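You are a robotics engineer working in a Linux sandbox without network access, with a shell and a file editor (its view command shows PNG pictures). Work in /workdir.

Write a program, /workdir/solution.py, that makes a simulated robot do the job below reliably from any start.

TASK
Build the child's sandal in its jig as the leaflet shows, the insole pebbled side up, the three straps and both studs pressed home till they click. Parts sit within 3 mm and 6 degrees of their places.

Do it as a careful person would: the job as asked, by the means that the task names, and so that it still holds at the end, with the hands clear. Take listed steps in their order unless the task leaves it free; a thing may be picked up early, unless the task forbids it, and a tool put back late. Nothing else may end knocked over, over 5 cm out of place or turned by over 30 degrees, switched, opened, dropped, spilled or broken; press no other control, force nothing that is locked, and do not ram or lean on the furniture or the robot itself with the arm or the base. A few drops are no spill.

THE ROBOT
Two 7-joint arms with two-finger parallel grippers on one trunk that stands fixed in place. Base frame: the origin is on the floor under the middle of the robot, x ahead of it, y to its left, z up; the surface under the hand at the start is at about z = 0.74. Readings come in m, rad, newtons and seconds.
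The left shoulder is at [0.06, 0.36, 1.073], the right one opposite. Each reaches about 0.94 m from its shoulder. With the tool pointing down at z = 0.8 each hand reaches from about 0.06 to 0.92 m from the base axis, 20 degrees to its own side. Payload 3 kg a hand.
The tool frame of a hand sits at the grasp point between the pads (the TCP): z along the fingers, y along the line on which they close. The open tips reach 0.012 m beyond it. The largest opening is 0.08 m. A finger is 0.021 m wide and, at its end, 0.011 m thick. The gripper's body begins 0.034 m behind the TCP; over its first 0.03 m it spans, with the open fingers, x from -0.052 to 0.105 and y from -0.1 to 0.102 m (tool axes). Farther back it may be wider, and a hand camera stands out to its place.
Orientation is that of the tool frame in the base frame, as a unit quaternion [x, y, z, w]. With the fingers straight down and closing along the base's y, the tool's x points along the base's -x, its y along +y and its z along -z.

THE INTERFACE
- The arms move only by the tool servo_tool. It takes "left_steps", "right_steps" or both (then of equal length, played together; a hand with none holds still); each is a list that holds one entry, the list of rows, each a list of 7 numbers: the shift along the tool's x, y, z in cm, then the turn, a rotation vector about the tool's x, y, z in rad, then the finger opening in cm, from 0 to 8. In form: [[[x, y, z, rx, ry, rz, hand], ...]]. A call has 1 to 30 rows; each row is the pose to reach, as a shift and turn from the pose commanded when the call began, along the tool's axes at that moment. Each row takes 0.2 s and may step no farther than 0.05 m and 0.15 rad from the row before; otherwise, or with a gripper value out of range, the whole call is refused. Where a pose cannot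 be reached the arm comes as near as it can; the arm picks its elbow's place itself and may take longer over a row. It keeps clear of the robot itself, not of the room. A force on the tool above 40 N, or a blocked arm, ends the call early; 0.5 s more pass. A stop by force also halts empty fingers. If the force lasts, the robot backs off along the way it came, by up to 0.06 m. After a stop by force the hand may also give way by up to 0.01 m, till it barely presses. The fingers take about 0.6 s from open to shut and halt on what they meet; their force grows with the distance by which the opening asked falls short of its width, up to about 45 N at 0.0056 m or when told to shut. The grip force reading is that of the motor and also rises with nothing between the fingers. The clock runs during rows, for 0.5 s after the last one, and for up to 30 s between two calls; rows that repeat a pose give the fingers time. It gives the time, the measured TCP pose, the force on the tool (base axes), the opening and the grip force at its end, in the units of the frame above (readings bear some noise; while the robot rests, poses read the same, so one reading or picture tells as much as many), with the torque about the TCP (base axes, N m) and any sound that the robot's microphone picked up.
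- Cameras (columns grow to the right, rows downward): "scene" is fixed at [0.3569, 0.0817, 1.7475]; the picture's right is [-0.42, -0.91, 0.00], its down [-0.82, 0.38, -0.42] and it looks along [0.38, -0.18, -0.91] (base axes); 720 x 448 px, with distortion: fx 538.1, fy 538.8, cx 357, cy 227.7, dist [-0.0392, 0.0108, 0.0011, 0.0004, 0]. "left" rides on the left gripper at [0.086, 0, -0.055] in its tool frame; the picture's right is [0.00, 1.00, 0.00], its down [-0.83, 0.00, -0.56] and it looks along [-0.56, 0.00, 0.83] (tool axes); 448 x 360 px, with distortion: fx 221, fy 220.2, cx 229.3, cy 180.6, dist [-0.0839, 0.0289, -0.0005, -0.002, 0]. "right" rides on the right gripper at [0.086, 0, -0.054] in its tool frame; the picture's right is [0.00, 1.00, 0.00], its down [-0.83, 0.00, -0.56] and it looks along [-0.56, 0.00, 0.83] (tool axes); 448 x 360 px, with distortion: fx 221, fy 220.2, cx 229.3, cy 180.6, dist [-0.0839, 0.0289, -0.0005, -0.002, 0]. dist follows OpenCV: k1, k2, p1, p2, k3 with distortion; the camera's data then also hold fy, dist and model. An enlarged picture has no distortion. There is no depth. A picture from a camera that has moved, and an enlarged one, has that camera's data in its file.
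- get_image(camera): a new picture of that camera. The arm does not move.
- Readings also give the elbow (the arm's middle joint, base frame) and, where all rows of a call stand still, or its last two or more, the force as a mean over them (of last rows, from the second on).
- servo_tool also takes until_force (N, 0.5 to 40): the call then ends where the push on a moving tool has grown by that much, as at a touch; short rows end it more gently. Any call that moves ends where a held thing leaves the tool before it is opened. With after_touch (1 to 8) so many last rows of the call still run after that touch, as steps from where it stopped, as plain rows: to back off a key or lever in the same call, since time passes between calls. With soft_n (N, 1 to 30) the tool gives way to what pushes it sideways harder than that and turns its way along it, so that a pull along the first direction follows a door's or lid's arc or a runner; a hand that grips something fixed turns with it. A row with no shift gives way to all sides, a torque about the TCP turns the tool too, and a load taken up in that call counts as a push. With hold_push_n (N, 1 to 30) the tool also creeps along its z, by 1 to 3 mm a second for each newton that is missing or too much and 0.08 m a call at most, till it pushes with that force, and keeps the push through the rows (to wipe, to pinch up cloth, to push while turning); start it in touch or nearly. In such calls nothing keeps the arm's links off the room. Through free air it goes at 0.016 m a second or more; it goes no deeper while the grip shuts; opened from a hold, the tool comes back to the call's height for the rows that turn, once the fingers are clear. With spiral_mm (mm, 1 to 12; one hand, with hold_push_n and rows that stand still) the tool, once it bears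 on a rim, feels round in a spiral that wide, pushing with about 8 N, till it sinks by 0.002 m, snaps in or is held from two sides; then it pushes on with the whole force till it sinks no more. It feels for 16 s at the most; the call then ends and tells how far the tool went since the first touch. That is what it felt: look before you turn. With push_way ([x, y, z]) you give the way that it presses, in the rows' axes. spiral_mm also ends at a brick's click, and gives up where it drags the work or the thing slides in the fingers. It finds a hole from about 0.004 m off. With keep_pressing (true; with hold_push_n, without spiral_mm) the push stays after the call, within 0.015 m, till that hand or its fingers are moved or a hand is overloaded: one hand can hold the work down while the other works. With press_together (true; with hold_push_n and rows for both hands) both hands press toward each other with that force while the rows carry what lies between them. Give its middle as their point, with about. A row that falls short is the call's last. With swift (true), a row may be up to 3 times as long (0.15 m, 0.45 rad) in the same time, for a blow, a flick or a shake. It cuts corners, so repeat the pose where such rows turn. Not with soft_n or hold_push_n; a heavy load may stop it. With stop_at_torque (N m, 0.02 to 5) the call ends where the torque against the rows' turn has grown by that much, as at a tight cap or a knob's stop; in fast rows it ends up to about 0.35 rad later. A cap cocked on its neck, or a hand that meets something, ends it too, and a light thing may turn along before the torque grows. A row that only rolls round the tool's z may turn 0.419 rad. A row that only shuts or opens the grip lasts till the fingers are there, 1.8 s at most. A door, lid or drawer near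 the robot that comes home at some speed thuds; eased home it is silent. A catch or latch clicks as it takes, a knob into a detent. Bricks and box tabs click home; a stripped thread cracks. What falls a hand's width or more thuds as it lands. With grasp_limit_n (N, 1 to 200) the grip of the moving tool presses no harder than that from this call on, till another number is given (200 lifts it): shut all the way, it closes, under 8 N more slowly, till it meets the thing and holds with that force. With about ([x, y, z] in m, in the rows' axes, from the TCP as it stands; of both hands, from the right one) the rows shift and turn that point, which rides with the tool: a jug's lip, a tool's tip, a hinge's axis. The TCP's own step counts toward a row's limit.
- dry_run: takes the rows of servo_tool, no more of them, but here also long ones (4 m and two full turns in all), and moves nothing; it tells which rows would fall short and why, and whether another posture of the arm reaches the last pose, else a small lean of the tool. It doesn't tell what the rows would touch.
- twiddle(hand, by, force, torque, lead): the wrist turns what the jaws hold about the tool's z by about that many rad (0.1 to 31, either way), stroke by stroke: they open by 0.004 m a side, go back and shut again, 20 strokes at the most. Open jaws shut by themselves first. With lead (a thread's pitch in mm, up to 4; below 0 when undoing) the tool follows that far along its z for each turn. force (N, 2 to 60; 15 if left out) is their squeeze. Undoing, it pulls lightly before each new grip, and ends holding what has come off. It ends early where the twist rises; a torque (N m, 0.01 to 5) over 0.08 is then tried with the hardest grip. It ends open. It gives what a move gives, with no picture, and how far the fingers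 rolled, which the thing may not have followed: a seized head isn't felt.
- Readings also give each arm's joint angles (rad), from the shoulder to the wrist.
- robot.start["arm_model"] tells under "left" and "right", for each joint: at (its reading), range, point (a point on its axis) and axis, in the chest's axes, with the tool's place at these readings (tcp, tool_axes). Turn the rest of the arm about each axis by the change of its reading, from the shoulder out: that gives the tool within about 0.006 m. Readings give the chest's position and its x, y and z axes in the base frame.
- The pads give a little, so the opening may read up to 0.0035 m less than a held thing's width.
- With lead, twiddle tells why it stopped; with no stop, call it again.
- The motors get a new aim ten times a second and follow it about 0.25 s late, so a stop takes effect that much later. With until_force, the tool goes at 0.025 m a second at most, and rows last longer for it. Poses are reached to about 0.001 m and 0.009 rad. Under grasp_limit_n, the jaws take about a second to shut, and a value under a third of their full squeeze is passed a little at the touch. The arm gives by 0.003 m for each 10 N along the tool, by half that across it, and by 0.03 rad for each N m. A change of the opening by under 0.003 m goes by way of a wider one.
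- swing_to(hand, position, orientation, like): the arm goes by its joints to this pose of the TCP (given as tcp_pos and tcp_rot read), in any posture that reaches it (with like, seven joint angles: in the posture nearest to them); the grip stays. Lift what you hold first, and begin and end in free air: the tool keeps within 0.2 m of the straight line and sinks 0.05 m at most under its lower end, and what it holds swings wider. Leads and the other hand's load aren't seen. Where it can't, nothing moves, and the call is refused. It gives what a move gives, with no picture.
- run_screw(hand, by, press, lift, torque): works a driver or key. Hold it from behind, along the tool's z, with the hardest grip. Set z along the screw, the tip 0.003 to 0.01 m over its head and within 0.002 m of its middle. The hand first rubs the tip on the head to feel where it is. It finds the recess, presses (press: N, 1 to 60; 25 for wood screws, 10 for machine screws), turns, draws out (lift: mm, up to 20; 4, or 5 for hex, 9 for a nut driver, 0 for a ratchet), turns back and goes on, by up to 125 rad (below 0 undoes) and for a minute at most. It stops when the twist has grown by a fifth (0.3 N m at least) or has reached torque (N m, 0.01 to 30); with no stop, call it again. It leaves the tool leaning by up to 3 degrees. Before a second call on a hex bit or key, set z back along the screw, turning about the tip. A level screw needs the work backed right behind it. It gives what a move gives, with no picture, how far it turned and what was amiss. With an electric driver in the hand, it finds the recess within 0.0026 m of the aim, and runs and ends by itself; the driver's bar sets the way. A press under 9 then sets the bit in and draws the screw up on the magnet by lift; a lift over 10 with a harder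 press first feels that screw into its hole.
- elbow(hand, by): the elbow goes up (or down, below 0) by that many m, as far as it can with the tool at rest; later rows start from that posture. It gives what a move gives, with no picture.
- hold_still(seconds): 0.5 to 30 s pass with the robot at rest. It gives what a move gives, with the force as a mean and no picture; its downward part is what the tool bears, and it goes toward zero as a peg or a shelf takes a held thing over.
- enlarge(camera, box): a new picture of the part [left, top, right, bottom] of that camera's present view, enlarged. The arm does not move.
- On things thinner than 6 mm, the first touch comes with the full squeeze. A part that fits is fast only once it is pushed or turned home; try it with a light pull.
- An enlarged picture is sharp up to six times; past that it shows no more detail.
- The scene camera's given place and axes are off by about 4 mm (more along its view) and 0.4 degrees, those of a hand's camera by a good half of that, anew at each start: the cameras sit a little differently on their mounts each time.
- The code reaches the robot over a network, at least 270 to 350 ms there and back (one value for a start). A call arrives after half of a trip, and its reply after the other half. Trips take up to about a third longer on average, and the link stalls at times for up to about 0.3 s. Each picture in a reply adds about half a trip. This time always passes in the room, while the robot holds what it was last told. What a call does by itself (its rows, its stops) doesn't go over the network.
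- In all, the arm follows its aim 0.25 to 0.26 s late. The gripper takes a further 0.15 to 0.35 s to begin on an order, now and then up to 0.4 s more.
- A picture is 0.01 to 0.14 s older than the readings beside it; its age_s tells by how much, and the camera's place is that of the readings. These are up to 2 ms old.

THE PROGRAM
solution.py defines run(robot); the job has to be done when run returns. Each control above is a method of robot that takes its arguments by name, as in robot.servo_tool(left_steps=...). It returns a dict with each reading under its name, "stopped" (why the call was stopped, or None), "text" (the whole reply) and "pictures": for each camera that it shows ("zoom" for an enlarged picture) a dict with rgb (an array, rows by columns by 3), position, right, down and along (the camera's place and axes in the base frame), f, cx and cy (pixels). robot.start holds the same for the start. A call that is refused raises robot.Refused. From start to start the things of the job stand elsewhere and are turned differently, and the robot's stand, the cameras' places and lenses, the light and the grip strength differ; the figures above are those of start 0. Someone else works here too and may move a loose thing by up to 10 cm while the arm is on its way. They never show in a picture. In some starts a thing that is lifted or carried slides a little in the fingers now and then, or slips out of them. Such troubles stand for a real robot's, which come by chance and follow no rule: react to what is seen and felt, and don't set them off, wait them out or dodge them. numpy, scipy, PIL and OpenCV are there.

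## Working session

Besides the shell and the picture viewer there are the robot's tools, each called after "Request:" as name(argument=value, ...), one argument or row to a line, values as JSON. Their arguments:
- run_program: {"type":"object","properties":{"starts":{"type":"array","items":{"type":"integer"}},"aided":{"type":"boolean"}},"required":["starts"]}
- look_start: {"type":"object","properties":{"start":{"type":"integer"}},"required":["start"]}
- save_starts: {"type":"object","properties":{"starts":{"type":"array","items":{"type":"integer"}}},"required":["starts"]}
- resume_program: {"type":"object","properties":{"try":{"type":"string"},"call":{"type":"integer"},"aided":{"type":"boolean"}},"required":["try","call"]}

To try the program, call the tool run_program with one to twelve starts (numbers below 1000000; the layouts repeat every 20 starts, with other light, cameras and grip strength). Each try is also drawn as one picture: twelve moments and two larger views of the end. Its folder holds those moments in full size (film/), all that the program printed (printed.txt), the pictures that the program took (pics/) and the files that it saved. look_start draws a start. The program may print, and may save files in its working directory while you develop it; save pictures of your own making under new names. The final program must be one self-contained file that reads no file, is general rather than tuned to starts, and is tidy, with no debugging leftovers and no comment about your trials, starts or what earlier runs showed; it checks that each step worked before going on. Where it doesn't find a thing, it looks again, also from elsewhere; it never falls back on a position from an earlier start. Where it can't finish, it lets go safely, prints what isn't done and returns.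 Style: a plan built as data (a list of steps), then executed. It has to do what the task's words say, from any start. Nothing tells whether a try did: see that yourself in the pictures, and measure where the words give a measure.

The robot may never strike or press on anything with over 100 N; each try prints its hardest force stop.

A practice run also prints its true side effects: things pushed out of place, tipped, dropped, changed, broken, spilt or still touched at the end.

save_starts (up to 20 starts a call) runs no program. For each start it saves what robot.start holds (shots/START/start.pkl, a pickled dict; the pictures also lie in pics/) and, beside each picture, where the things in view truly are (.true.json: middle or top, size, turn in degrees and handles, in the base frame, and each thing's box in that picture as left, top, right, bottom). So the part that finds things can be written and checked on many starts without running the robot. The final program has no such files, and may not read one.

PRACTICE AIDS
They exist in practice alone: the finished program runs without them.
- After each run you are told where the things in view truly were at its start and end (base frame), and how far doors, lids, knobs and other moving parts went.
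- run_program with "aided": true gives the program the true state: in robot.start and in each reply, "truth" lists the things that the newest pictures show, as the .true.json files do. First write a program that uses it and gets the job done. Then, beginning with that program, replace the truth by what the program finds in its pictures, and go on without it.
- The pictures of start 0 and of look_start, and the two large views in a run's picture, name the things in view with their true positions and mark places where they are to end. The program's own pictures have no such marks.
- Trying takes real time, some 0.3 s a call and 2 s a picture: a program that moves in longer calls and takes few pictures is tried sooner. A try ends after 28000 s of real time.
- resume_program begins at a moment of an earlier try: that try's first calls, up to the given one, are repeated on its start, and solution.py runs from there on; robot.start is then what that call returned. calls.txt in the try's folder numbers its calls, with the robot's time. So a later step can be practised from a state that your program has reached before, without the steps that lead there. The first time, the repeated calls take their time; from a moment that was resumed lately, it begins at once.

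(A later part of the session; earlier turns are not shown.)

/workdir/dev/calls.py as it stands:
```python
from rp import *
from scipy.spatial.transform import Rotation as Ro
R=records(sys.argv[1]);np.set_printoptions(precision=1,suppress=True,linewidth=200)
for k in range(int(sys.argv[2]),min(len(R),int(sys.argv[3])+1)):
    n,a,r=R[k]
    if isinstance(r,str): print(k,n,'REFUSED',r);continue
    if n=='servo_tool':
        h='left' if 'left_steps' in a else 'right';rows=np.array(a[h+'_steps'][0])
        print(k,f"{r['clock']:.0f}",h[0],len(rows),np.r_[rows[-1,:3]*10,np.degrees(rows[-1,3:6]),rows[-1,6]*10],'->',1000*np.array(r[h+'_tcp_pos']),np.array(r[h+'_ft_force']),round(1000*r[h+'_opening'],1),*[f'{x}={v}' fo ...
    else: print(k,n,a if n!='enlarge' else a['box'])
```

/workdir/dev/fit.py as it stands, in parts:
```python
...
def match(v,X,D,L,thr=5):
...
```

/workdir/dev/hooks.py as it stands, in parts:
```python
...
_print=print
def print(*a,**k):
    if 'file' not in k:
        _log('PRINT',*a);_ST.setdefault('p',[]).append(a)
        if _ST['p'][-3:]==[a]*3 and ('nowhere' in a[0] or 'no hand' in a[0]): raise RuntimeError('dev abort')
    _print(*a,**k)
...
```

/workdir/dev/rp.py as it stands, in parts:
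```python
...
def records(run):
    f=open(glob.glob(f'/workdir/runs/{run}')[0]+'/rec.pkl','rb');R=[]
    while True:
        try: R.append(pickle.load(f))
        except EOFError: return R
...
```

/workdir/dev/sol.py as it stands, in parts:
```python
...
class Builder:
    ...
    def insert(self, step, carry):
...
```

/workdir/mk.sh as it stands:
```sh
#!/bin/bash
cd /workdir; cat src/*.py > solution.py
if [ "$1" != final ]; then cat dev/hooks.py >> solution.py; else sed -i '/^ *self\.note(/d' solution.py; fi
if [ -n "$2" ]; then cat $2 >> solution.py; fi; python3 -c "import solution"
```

```bash
cd /workdir/dev; export OMP_NUM_THREADS=1; python3 - <<'EOF'
from rp import *
import re
R=records('036_start90')
for k in range(374,456):
    n,a,r=R[k]
    if isinstance(r,str): print(k,r);continue
    extra=[l for l in r['text'].split('\n') if not re.match(r'(clock|left|right|chest)',l)]
    T=[t for t in r.get('truth') or [] if t.get('name') in('pink stud','toe strap')]
    if n=='enlarge': print(k,[{k:v for k,v in t.items() if k not in('box','size','camera')} for t in T][:2])
    elif extra: print(k,n,str(extra)[:160])
EOF
cd ..; for s in 023_start12 023_start15 023_start4; do echo "-- $s"; grep -E "DONE|SOUND|PRESS|PRINT" runs/$s/dev.txt | cut -c1-70 | tr '\n' ';' | sed 's/ [0-9]*s\]//g' | cut -c1-1200; echo; done
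```

```text
378 [{'name': 'toe strap', 'centre': [0.718, 0.113, 0.788], 'yaw': -90.0, 'tilt': 0, 'foot_top_z': [0.762, 0.814]}, {'name': 'pink stud', 'centre': [0.718, 0.114, 0.845], 'yaw': 87.0, 'tilt': 1, 'foot_top_z': [0.838, 0.852]}]
380 [{'name': 'toe strap', 'centre': [0.718, 0.113, 0.788], 'yaw': -90.0, 'tilt': 0, 'foot_top_z': [0.762, 0.814]}, {'name': 'pink stud', 'centre': [0.718, 0.114, 0.828], 'yaw': 87.0, 'tilt': 1, 'foot_top_z': [0.821, 0.834]}]
403 [{'name': 'toe strap', 'centre': [0.718, 0.114, 0.788], 'yaw': -90.0, 'tilt': 0, 'foot_top_z': [0.762, 0.814]}, {'name': 'pink stud', 'centre': [0.718, 0.114, 0.814], 'yaw': 88.0, 'tilt': 0, 'foot_top_z': [0.807, 0.82]}]
406 [{'name': 'toe strap', 'centre': [0.718, 0.114, 0.788], 'yaw': -90.0, 'tilt': 0, 'foot_top_z': [0.762, 0.814]}, {'name': 'pink stud', 'centre': [0.718, 0.114, 0.814], 'yaw': 88.0, 'tilt': 0, 'foot_top_z': [0.807, 0.82]}]
408 [{'name': 'toe strap', 'centre': [0.718, 0.114, 0.788], 'yaw': -90.0, 'tilt': 0, 'foot_top_z': [0.762, 0.814]}, {'name': 'pink stud', 'centre': [0.718, 0.114, 0.814], 'yaw': 88.0, 'tilt': 0, 'foot_top_z': [0.807, 0.82]}]
410 [{'name': 'toe strap', 'centre': [0.718, 0.114, 0.788], 'yaw': -90.0, 'tilt': 0, 'foot_top_z': [0.762, 0.814]}, {'name': 'pink stud', 'centre': [0.718, 0.114, 0.814], 'yaw': 88.0, 'tilt': 0, 'foot_top_z': [0.807, 0.82]}]
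414 servo_tool ["stopped in row 21 (left hand): the force on the tool changed by as much as was asked; the commanded pose now lies on the row's line, as far along as the tool 
427 [{'name': 'toe strap', 'centre': [0.718, 0.114, 0.788], 'yaw': -90.0, 'tilt': 0, 'foot_top_z': [0.762, 0.814]}, {'name': 'pink stud', 'centre': [0.718, 0.114, 0.814], 'yaw': 88.0, 'tilt': 0, 'foot_top_z': [0.807, 0.82]}]
429 [{'name': 'toe strap', 'centre': [0.718, 0.114, 0.788], 'yaw': -90.0, 'tilt': 0, 'foot_top_z': [0.762, 0.814]}, {'name': 'pink stud', 'centre': [0.718, 0.114, 0.814], 'yaw': 88.0, 'tilt': 0, 'foot_top_z': [0.807, 0.82]}]
431 [{'name': 'toe strap', 'centre': [0.718, 0.114, 0.788], 'yaw': -90.0, 'tilt': 0, 'foot_top_z': [0.762, 0.814]}, {'name': 'pink stud', 'centre': [0.718, 0.114, 0.814], 'yaw': 88.0, 'tilt': 0, 'foot_top_z': [0.807, 0.82]}]
433 [{'name': 'toe strap', 'centre': [0.718, 0.114, 0.788], 'yaw': -90.0, 'tilt': 0, 'foot_top_z': [0.762, 0.814]}, {'name': 'pink stud', 'centre': [0.718, 0.114, 0.814], 'yaw': 88.0, 'tilt': 0, 'foot_top_z': [0.807, 0.82]}]
437 servo_tool ["stopped in row 22 (left hand): the force on the tool changed by as much as was asked; the commanded pose now lies on the row's line, as far along as the tool 
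450 [{'name': 'toe strap', 'centre': [0.719, 0.114, 0.788], 'yaw': -90.0, 'tilt': 0, 'foot_top_z': [0.762, 0.814]}, {'name': 'pink stud', 'centre': [0.719, 0.114, 0.814], 'yaw': 88.0, 'tilt': 0, 'foot_top_z': [0.807, 0.82]}]
452 [{'name': 'toe strap', 'centre': [0.719, 0.114, 0.788], 'yaw': -90.0, 'tilt': 0, 'foot_top_z': [0.762, 0.814]}, {'name': 'pink stud', 'centre': [0.719, 0.114, 0.814], 'yaw': 88.0, 'tilt': 0, 'foot_top_z': [0.807, 0.82]}]
454 [{'name': 'toe strap', 'centre': [0.719, 0.114, 0.788], 'yaw': -90.0, 'tilt': 0, 'foot_top_z': [0.762, 0.814]}, {'name': 'pink stud', 'centre': [0.719, 0.114, 0.814], 'yaw': 88.0, 'tilt': 0, 'foot_top_z': [0.807, 0.82]}]
-- 023_start12
[73 PRINT sole: dev drop; looking again.;[102 PRINT sole: the left hand was stopped (stopped (left hand):;[139 DONE sole;[156 PRINT cushion: dev drop; looking again.;[226 DONE cushion;[242 PRINT shank: dev drop; looking again.;[288 DONE shank;[305 PRINT ring: dev drop; looking again.;[348 PRESS ring;[362 DONE ring;[378 PRINT core: dev drop; looking again.;[421 DONE core;[441 PRINT insole: dev drop; looking again.;[487 DONE insole;[504 PRINT toe strap: dev drop; looking again.;[636 PRINT toe strap: the fingers did not close on the toe stra;[678 PRINT toe strap: the toe strap has slid too far in the fin;[705 PRINT toe strap: the toe strap has slid too far in the fin;[729 SOUND heard: thud;[729 PRINT toe strap: the right hand was stopped (stopped (righ;[787 PRINT toe strap: the toe strap is nowhere in sight; lookin;[828 PRINT toe strap: dev drop; looking again.;[871 PRINT toe strap: the toe strap has slid too far in the fin;[898 PRINT instep strap: dev drop; looking again.;[936 SOUND heard: snap;[947 DONE instep strap;[987 SOUND heard: snap;[997 DONE heel strap;[1013 PRINT yellow stud: dev drop; looking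 again.;[1049 SOUND heard: snap;[1060 DONE yellow stud;

-- 023_start15
[69 PRINT sole: dev drop; looking again.;[122 DONE sole;[139 PRINT cushion: dev drop; looking again.;[181 DONE cushion;[197 PRINT shank: dev drop; looking again.;[242 DONE shank;[258 PRINT ring: dev drop; looking again.;[302 PRESS ring;[319 DONE ring;[336 PRINT core: dev drop; looking again.;[401 DONE core;[421 PRINT insole: dev drop; looking again.;[482 PRESS insole;[498 PRESS insole;[544 DONE insole;[561 PRINT toe strap: dev drop; looking again.;[600 SOUND heard: snap;[612 DONE toe strap;[628 PRINT instep strap: dev drop; looking again.;[669 SOUND heard: snap;[678 DONE instep strap;[693 SOUND heard: thud;[696 PRINT heel strap: dev drop; looking again.;[979 PRINT pink stud: dev drop; looking again.;[1016 SOUND heard: snap;[1028 DONE pink stud;[1044 PRINT yellow stud: dev drop; looking again.;[1082 SOUND heard: snap;[1092 DONE yellow stud;

-- 023_start4
[69 PRINT sole: dev drop; looking again.;[104 PRESS sole;[120 DONE sole;[137 PRINT cushion: dev drop; looking again.;[179 DONE cushion;[195 PRINT shank: dev drop; looking again.;[200 PRESS shank;[216 PRESS shank;[230 DONE shank;[247 PRINT ring: dev drop; looking again.;[290 DONE ring;[304 SOUND heard: thud, thud, thud;[306 PRINT core: dev drop; looking again.;[354 PRINT core: the core is nowhere in sight; looking again.;[390 PRINT core: the core is nowhere in sight; looking again.;[426 PRINT core: the core is nowhere in sight; looking again.;[446 PRINT insole: dev drop; looking again.;[492 DONE insole;[511 PRINT toe strap: dev drop; looking again.;[643 PRINT toe strap: the toe strap has slid too far in the fin;[670 PRINT toe strap: the toe strap has slid too far in the fin;[765 PRINT toe strap: the toe strap is nowhere in sight; lookin;[809 PRINT toe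 strap: the toe strap is nowhere in sight; lookin;[861 PRINT toe strap: the toe strap is nowhere in sight; lookin;[878 PRINT instep strap: dev drop; looking again.;[916 SOUND heard: snap;[927 DONE instep strap;[943 PRINT heel strap: dev drop; looking again.;[984 SOUND heard: snap;[995 DONE heel strap;[1012 PRINT yellow stud: dev drop; l
```

```bash
cd /workdir; cat > dev/x_pull.py <<'EOF'
import sys
sys.path.insert(0,'/workdir/dev')
def run(robot):
    import rp
    R=rp.records('036_start90')
    def tr(r): return [(t['name'],t['centre'],t['tilt']) for t in r.get('truth') or [] if t['name'] in('pink stud','toe strap','sandal sole')]
    def show(k,r): _print(k,r['clock'],r['right_tcp_pos'],r['right_ft_force'],r['right_opening'],re.findall('heard.*',r['text']),r['stopped'])
    show('start',robot.start);_print('orig',R[396][2]['clock'],R[396][2]['right_tcp_pos'],R[396][2]['right_ft_force'])
    for z in (-1.0,-0.3,-0.3):
        r=robot.servo_tool(right_steps=[[[0,0,z/2,0,0,0,0],[0,0,z,0,0,0,0]]]);show('pull',r)
        r=robot.get_image(camera='right');_print(tr(r))
EOF
./mk.sh dev dev/x_pull.py; cd dev; python3 calls.py 036_start90 380 402
```

```text
380 enlarge [154, 205, 304, 325]
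381 679 r 4 [-1.   0.   5.4 -0.  -0.  -0.   0. ] -> [719.1 114.2 828.1] [0.6 0.8 0. ] 18.0 
382 680 r 2 [-0.3 -0.   2.2 -0.   0.   0.   0. ] -> [718.8 114.4 827.3] [-0.4  0.8 -0.1] 18.0 
383 681 r 2 [-0.4 -0.1  2.2  0.   0.  -0.   0. ] -> [718.7 113.4 825.6] [-0.6  0.1 -0.2] 18.0 
384 683 r 2 [-0.4 -0.   2.2 -0.   0.  -0.   0. ] -> [718.8 113.7 822.8] [0.5 0.1 0. ] 18.0 
385 684 r 4 [-0.4  0.   2.5 -0.   0.  -0.   0. ] -> [719.  113.9 821.7] [0.3 0.3 1.4] 18.0 
386 686 r 4 [-0.4 -0.   2.5 -0.   0.  -0.   0. ] -> [719.1 114.  820.9] [1.8 0.9 4.7] 18.0 
387 688 r 4 [-0.3  0.   2.5 -0.   0.  -0.   0. ] -> [719.2 114.1 820.9] [-3.4 -2.1 10.1] 18.0 
388 689 r 4 [-0.8  0.   2.4 -0.   0.  -0.   0. ] -> [719.1 114.1 820.9] [-2.9 -4.1 11.7] 18.0 
389 691 r 4 [-0.8  0.2  2.4 -0.   0.  -0.   0. ] -> [719.2 114.1 820.8] [-2.5 -2.7 17.1] 18.0 
390 692 r 4 [-0.8  0.1  2.4 -0.   0.  -0.   0. ] -> [719.3 114.2 820.8] [-4.5 -4.  21. ] 18.0 
391 694 r 4 [-1.   0.1  2.4 -0.   0.  -0.   0. ] -> [719.4 114.3 820.7] [-6.8 -5.8 23.8] 18.0 
392 696 r 4 [-1.2  0.1  2.2 -0.   0.  -0.   0. ] -> [719.5 114.3 820.5] [-4.3 -2.  25.7] 18.0 
393 697 r 3 [-0.7 -0.   1.7 -0.   0.  -0.   0. ] -> [719.7 114.5 819.7] [-5.6 -2.8 27.4] 18.0 
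394 698 r 2 [-0.8 -0.   1.2 -0.   0.  -0.   0. ] -> [719.7 114.6 819.6] [-3.5 -4.8 29.6] 18.0 
395 699 r 2 [-0.6  0.2  0.5 -0.   0.  -0.   0. ] -> [719.7 114.6 819.6] [-1.7 -1.9 29.3] 18.0 
396 700 r 1 [-0.3  0.1  0.7 -0.   0.  -0.   0. ] -> [719.7 114.6 819.6] [-2.2 -2.  31.1] 18.0 
397 702 r 5 [ 1.3  0.1 -9.8 -0.   0.  -0.   0. ] -> [719.6 114.5 819.6] [ 6.7  5.9 13.6] 18.0 
398 704 r 2 [ 0.  -0.   0.  -0.   0.  -0.  23.2] -> [719.5 114.3 819.5] [-0.7 -0.9  0.2] 22.9 
399 707 r 7 [  3.5  -0.  -19.7  -0.    0.   -0.   23.2] -> [716.1 111.4 827.5] [ 0.1  0.  -0.7] 22.9 
400 708 r 2 [  5.4  -0.  -30.2  -0.    0.   -0.   23.2] -> [716.4 111.4 858.5] [-0.3  0.2  0.3] 22.9 
401 swing_to {'hand': 'right', 'position': [0.6805919621354451, 0.09186456792460256, 0.8925558798347579], 'orientation': [-0.2588190451025207, 0.9659258262890682, 1.584809575715882e-17, 5.914589856893348e-17], 'like': [0.6233649476891998, 0.9113409862376125, 0.00891537238790657, 1.1332483676896021, -0.00785195721613043, 1.0970290751475187, 0.10919963286724865]}
402 715 r 2 [ 0. -0.  0. -0.  0. -0. 80.] -> [680.5  91.4 892.1] [ 0.6  0.  -0.3] 80.0 
```

Request:
resume_program(
  try="036_start90",
  call=396,
  aided=true,
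)

```text
start 90: the program ran to its end; ended at 710 s after 6 calls; force stops 0; side effects: sa strap toe is still touched; sa stud toe is still touched; picture: runs/037_start90/film.png
truly, at the start (base frame, m): sandal jig middle [0.665, 0.115, 0.751], turned -90.0 degrees; sandal sole middle [0.633, 0.285, 0.769], turned -96.0 degrees; heel ring middle [0.567, -0.187, 0.76], turned -91.0 degrees; heel core middle [0.558, -0.127, 0.76], turned -91.0 degrees; shank middle [0.647, -0.189, 0.76], turned -91.0 degrees; ball cushion middle [0.724, -0.186, 0.76], turned -91.0 degrees; sandal insole middle [0.645, 0.409, 0.762], turned -96.0 degrees; toe strap middle [0.874, -0.282, 0.766], turned -1.0 degrees; instep strap middle [0.854, -0.233, 0.774], turned 8.0 degrees; heel strap middle [0.636, -0.07, 0.766], turned -67.0 degrees; pink stud middle [0.636, -0.276, 0.746], turned -122.0 degrees; yellow stud middle [0.825, 0.062, 0.746], turned 90.0 degrees; sole board middle [0.639, 0.345, 0.749], turned -96.0 degrees; strap board middle [0.673, -0.1, 0.766], turned -91.0 degrees; yellow duster middle [0.651, -0.474, 0.754]
truly, at the end (base frame, m): sandal jig middle [0.665, 0.115, 0.751], turned -90.0 degrees; sandal sole middle [0.664, 0.114, 0.764], turned -90.0 degrees; sandal insole middle [0.663, 0.114, 0.773], turned -90.0 degrees; toe strap middle [0.718, 0.113, 0.789], turned -90.0 degrees; instep strap middle [0.678, 0.115, 0.797], turned 90.0 degrees; heel strap middle [0.585, 0.115, 0.792], turned -90.0 degrees; pink stud middle [0.718, 0.112, 0.815], turned 89.0 degrees; yellow stud middle [0.825, 0.062, 0.746], turned 90.0 degrees; strap board middle [0.673, -0.1, 0.766], turned -91.0 degrees; sole board middle [0.639, 0.345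, 0.749], turned -96.0 degrees; sandal leaflet middle [0.984, 0.086, 0.873], turned -87.0 degrees; yellow-banded insole pair middle [0.544, 0.72, 0.749], turned -177.0 degrees; green-banded insole pair middle [0.638, 0.72, 0.749], turned 178.0 degrees
start 704.8 [0.7199, 0.1144, 0.8196] [-2.6, -1.4, 29.7] 0.0179 [] None
orig 700.5 [0.7197, 0.1146, 0.8196] [-2.2, -2.0, 31.1]
pull 706.1 [0.7191, 0.114, 0.8195] [10.6, 7.9, 12.9] 0.0179 [] None
[('sandal sole', [0.664, 0.114, 0.763], 0), ('toe strap', [0.718, 0.113, 0.788], 0), ('pink stud', [0.718, 0.113, 0.814], 1)]
pull 707.8 [0.719, 0.1136, 0.8198] [14.7, 10.6, 9.1] 0.0179 [] None
[('sandal sole', [0.664, 0.114, 0.763], 0), ('toe strap', [0.718, 0.113, 0.788], 1), ('pink stud', [0.718, 0.113, 0.814], 1)]
pull 709.5 [0.7187, 0.1131, 0.8204] [17.6, 10.6, 5.3] 0.0179 [] None
[('sandal sole', [0.664, 0.114, 0.764], 1), ('toe strap', [0.718, 0.113, 0.789], 1), ('pink stud', [0.718, 0.112, 0.815], 1)]
```

```bash
cd /workdir; cat > dev/x_pull.py <<'EOF'
import sys,time
sys.path.insert(0,'/workdir/dev')
def run(robot):
    import rp
    R=rp.records('036_start90')
    def tr(r): return [(t['name'],t['centre'][2],t['tilt']) for t in r.get('truth') or [] if t['name'] in('pink stud','toe strap','sandal sole')]
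    def show(k,r): _print(k,r['clock'],r['right_tcp_pos'][2],r['right_ft_force'],re.findall('heard.*',r['text']),r['stopped'])
    def go(r,d):
        Rm=Rotation.from_quat(r['right_tcp_rot']).as_matrix();v=Rm.T@np.array(d)/10
        return robot.servo_tool(right_steps=[[[*(v/2),0,0,0,0],[*v,0,0,0,0]]])
    show('start',robot.start)
    for k in range(385,389):
        r=robot.servo_tool(**R[k][1]);show(k,r)
    for k in range(4):
        r=go(r,np.array(r['right_ft_force'])*(.2,.2,.35))
    show('unloaded',r)
    for z in (3,3):
        r=go(r,np.array(r['right_ft_force'])*(.2,.2,0)+(0,0,z));show('pull',r)
        _print(tr(robot.get_image(camera='right')))
EOF
./mk.sh dev dev/x_pull.py
```

```text
(no output)
```

Request:
resume_program(
  try="036_start90",
  call=384,
  aided=true,
)

```text
start 90: the program ran to its end; ended at 702 s after 12 calls; force stops 0; side effects: sa stud toe is still touched; picture: runs/038_start90/film.png
truly, at the start (base frame, m): sandal jig middle [0.665, 0.115, 0.751], turned -90.0 degrees; sandal sole middle [0.633, 0.285, 0.769], turned -96.0 degrees; heel ring middle [0.567, -0.187, 0.76], turned -91.0 degrees; heel core middle [0.558, -0.127, 0.76], turned -91.0 degrees; shank middle [0.647, -0.189, 0.76], turned -91.0 degrees; ball cushion middle [0.724, -0.186, 0.76], turned -91.0 degrees; sandal insole middle [0.645, 0.409, 0.762], turned -96.0 degrees; toe strap middle [0.874, -0.282, 0.766], turned -1.0 degrees; instep strap middle [0.854, -0.233, 0.774], turned 8.0 degrees; heel strap middle [0.636, -0.07, 0.766], turned -67.0 degrees; pink stud middle [0.636, -0.276, 0.746], turned -122.0 degrees; yellow stud middle [0.825, 0.062, 0.746], turned 90.0 degrees; sole board middle [0.639, 0.345,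 0.749], turned -96.0 degrees; strap board middle [0.673, -0.1, 0.766], turned -91.0 degrees; yellow duster middle [0.651, -0.474, 0.754]
truly, at the end (base frame, m): sandal jig middle [0.665, 0.115, 0.751], turned -90.0 degrees; sandal sole middle [0.665, 0.114, 0.767], turned -90.0 degrees; sandal insole middle [0.664, 0.115, 0.777], turned -90.0 degrees; toe strap middle [0.719, 0.114, 0.793], turned -90.0 degrees; instep strap middle [0.679, 0.117, 0.801], turned 90.0 degrees; heel strap middle [0.586, 0.116, 0.795], turned -90.0 degrees; pink stud middle [0.719, 0.114, 0.819], turned 88.0 degrees; yellow stud middle [0.825, 0.062, 0.746], turned 90.0 degrees; strap board middle [0.673, -0.1, 0.766], turned -91.0 degrees; sandal leaflet middle [0.984, 0.086, 0.873], turned -87.0 degrees; sole board middle [0.639, 0.345, 0.749], turned -96.0 degrees; yellow-banded insole pair middle [0.544, 0.72, 0.749], turned -177.0 degrees; green-banded insole pair middle [0.638, 0.72, 0.749], turned 178.0 degrees
start 687.1 0.8231 [0.6, 1.5, -0.2] [] None
385 688.7 0.8217 [-0.2, 0.5, 1.9] [] None
386 690.4 0.8207 [-1.8, -1.2, 4.8] ['heard: snap'] None
387 692.0 0.8207 [-1.9, -3.3, 8.7] [] None
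388 693.6 0.8207 [-3.1, -4.7, 12.8] [] None
unloaded 698.5 0.8207 [1.6, -0.1, 1.4] [] None
pull 699.7 0.8226 [-2.1, 1.0, -2.8] [] None
[('sandal sole', 0.765, 1), ('toe strap', 0.79, 1), ('pink stud', 0.816, 0)]
pull 701.5 0.8256 [-1.2, 0.0, -2.3] [] None
[('sandal sole', 0.767, 1), ('toe strap', 0.793, 1), ('pink stud', 0.819, 0)]
```

```bash
cd /workdir; cat > dev/x_pull.py <<'EOF'
import sys,time
def run(robot):
    def show(k,r): _print(k,r['clock'],r['right_tcp_pos'],r['right_ft_force'],r['right_opening'],re.findall('heard.*',r['text']),r['stopped'])
    r=robot.start;Rm=Rotation.from_quat(r['right_tcp_rot']).as_matrix()
    def rows(d,n,op=0): return [[[*(Rm.T@np.array(d)/10*k/n),0,0,0,op] for k in range(1,n+1)]]
    show('up',robot.servo_tool(right_steps=rows((0,0,30),10)))
    show('up',robot.servo_tool(right_steps=rows((-100,0,270),12)))
    show('over',robot.servo_tool(right_steps=rows((-230,-200,50),12)))
    show('still',robot.hold_still(seconds=1.5));show('still',robot.hold_still(seconds=1.5))
    show('open',robot.servo_tool(right_steps=rows((0,0,10),1,3.0)))
    time.sleep(4)
    show('after',robot.hold_still(seconds=1))
    show('after',robot.servo_tool(right_steps=rows((0,0,10),2,3.0)))
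EOF
./mk.sh dev dev/x_pull.py
```

```text
(no output)
```

Request:
resume_program(
  try="036_start90",
  call=384,
  aided=true,
)

```text
start 90: the program ran to its end; ended at 710 s after 8 calls; force stops 0; side effects: sa stud toe on the floor; picture: runs/039_start90/film.png
truly, at the start (base frame, m): sandal jig middle [0.665, 0.115, 0.751], turned -90.0 degrees; sandal sole middle [0.633, 0.285, 0.769], turned -96.0 degrees; heel ring middle [0.567, -0.187, 0.76], turned -91.0 degrees; heel core middle [0.558, -0.127, 0.76], turned -91.0 degrees; shank middle [0.647, -0.189, 0.76], turned -91.0 degrees; ball cushion middle [0.724, -0.186, 0.76], turned -91.0 degrees; sandal insole middle [0.645, 0.409, 0.762], turned -96.0 degrees; toe strap middle [0.874, -0.282, 0.766], turned -1.0 degrees; instep strap middle [0.854, -0.233, 0.774], turned 8.0 degrees; heel strap middle [0.636, -0.07, 0.766], turned -67.0 degrees; pink stud middle [0.636, -0.276, 0.746], turned -122.0 degrees; yellow stud middle [0.825, 0.062, 0.746], turned 90.0 degrees; sole board middle [0.639, 0.345, 0.749], turned -96.0 degrees; strap board middle [0.673, -0.1, 0.766], turned -91.0 degrees; yellow duster middle [0.651, -0.474, 0.754]
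truly, at the end (base frame, m): sandal jig middle [0.665, 0.115, 0.751], turned -90.0 degrees; sandal sole middle [0.664, 0.114, 0.763], turned -91.0 degrees; sandal insole middle [0.664, 0.115, 0.772], turned -90.0 degrees; toe strap middle [0.718, 0.114, 0.788], turned -90.0 degrees; instep strap middle [0.678, 0.116, 0.796], turned 90.0 degrees; heel strap middle [0.585, 0.116, 0.791], turned -90.0 degrees; pink stud middle [0.389, -0.086, 0.006], turned 88.0 degrees; yellow stud middle [0.825, 0.062, 0.746], turned 90.0 degrees; yellow-banded insole pair middle [0.544, 0.72, 0.749], turned -177.0 degrees; green-banded insole pair middle [0.638, 0.72, 0.749], turned 178.0 degrees; sole board middle [0.639, 0.345, 0.749], turned -96.0 degrees
up 689.9 [0.7186, 0.1145, 0.8526] [-0.2, -0.4, -0.2] 0.0179 [] None
up 693.1 [0.6192, 0.1155, 1.1213] [0.3, -0.2, -0.8] 0.0179 [] None
over 696.3 [0.3906, -0.0861, 1.1737] [0.4, 0.1, -0.2] 0.0179 [] None
still 698.7 [0.3905, -0.0859, 1.1741] [-0.5, -0.6, 0.4] 0.0179 [] None
still 701.0 [0.3905, -0.0859, 1.1741] [-0.3, -0.4, 0.5] 0.0179 [] None
open 702.5 [0.3906, -0.0858, 1.1838] [0.3, 0.2, 0.3] 0.0297 ['heard: thud'] None
after 708.3 [0.3906, -0.0858, 1.1838] [-0.8, 0.8, -0.7] 0.0297 ['heard: thud'] None
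after 709.5 [0.3898, -0.0853, 1.1941] [-0.2, -0.3, -0.2] 0.0297 [] None
```

```bash
cd /workdir; ls; ls src dev; cat mk.sh; wc -l src/*.py
```

```text
dev
dev.txt
mk.sh
mont.py
pics
runs
sheet.py
shots
solution.py
src
start0
tab.py
dev:
__pycache__
bad.pkl
bad2.pkl
bad3.pkl
c1.py
c2.py
c3.py
c4.py
c5.pkl
c5.py
c6.py
cal_r.py
calls.py
chk.py
col.py
col2.py
colours.pkl
corr_l2.npy
corr_r2.npy
drops.pkl
e1.py
e2.py
e3.py
e4.py
e5.py
ed.py
f3.py
f4.py
f4b.py
f5.py
fin.py
final_029.py
final_035.py
fit.py
g1.py
g2.py
g3.py
g4.py
g5.py
g6.py
g7.py
g8.py
h77.py
h82.py
h82b.py
hl.py
hl2.py
hl3.py
hl4.py
hooks.py
kin.py
leaf.pkl
lf.py
lf2.py
lg.sh
lib0.py
load.py
m1.py
m2.py
m3.py
m4.py
m5.py
m6.py
mc.py
mc0.txt
mc1.txt
mc2.py
mc3.py
mem.py
near.py
p1.py
p2.py
p3.py
q1.py
q2.py
r1.py
r2.py
r3.py
r4.py
r53.py
r53b.py
r71.py
rel.py
res0.pkl
res1.pkl
rp.py
s1.py
shapes.py
sol.py
src_bak_023
src_bak_025
src_bak_027
src_bak_029
src_bak_034
sub.py
sum.sh
sv.py
sv2.py
t1.py
t2.py
t3.py
t4.py
t5.py
t6.py
t7.py
t8.py
t9.py
ts.py
ts2.py
ts3.py
ts4.py
unused.py
v1.py
vw.py
x1.py
x2.py
x3.pkl
x4.pkl
x4b.pkl
x_drop.py
x_lift.py
x_open.py
x_pull.py
x_side.py

src:
10_geometry.py
20_shapes.py
30_vision.py
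40_arms.py
50_planning.py
60_bench.py
70_building.py
80_plan.py
#!/bin/bash
cd /workdir; cat src/*.py > solution.py
if [ "$1" != final ]; then cat dev/hooks.py >> solution.py; else sed -i '/^ *self\.note(/d' solution.py; fi
if [ -n "$2" ]; then cat $2 >> solution.py; fi; python3 -c "import solution"
    83 src/10_geometry.py
   271 src/20_shapes.py
   401 src/30_vision.py
   174 src/40_arms.py
   392 src/50_planning.py
   272 src/60_bench.py
   528 src/70_building.py
    39 src/80_plan.py
  2160 total
```

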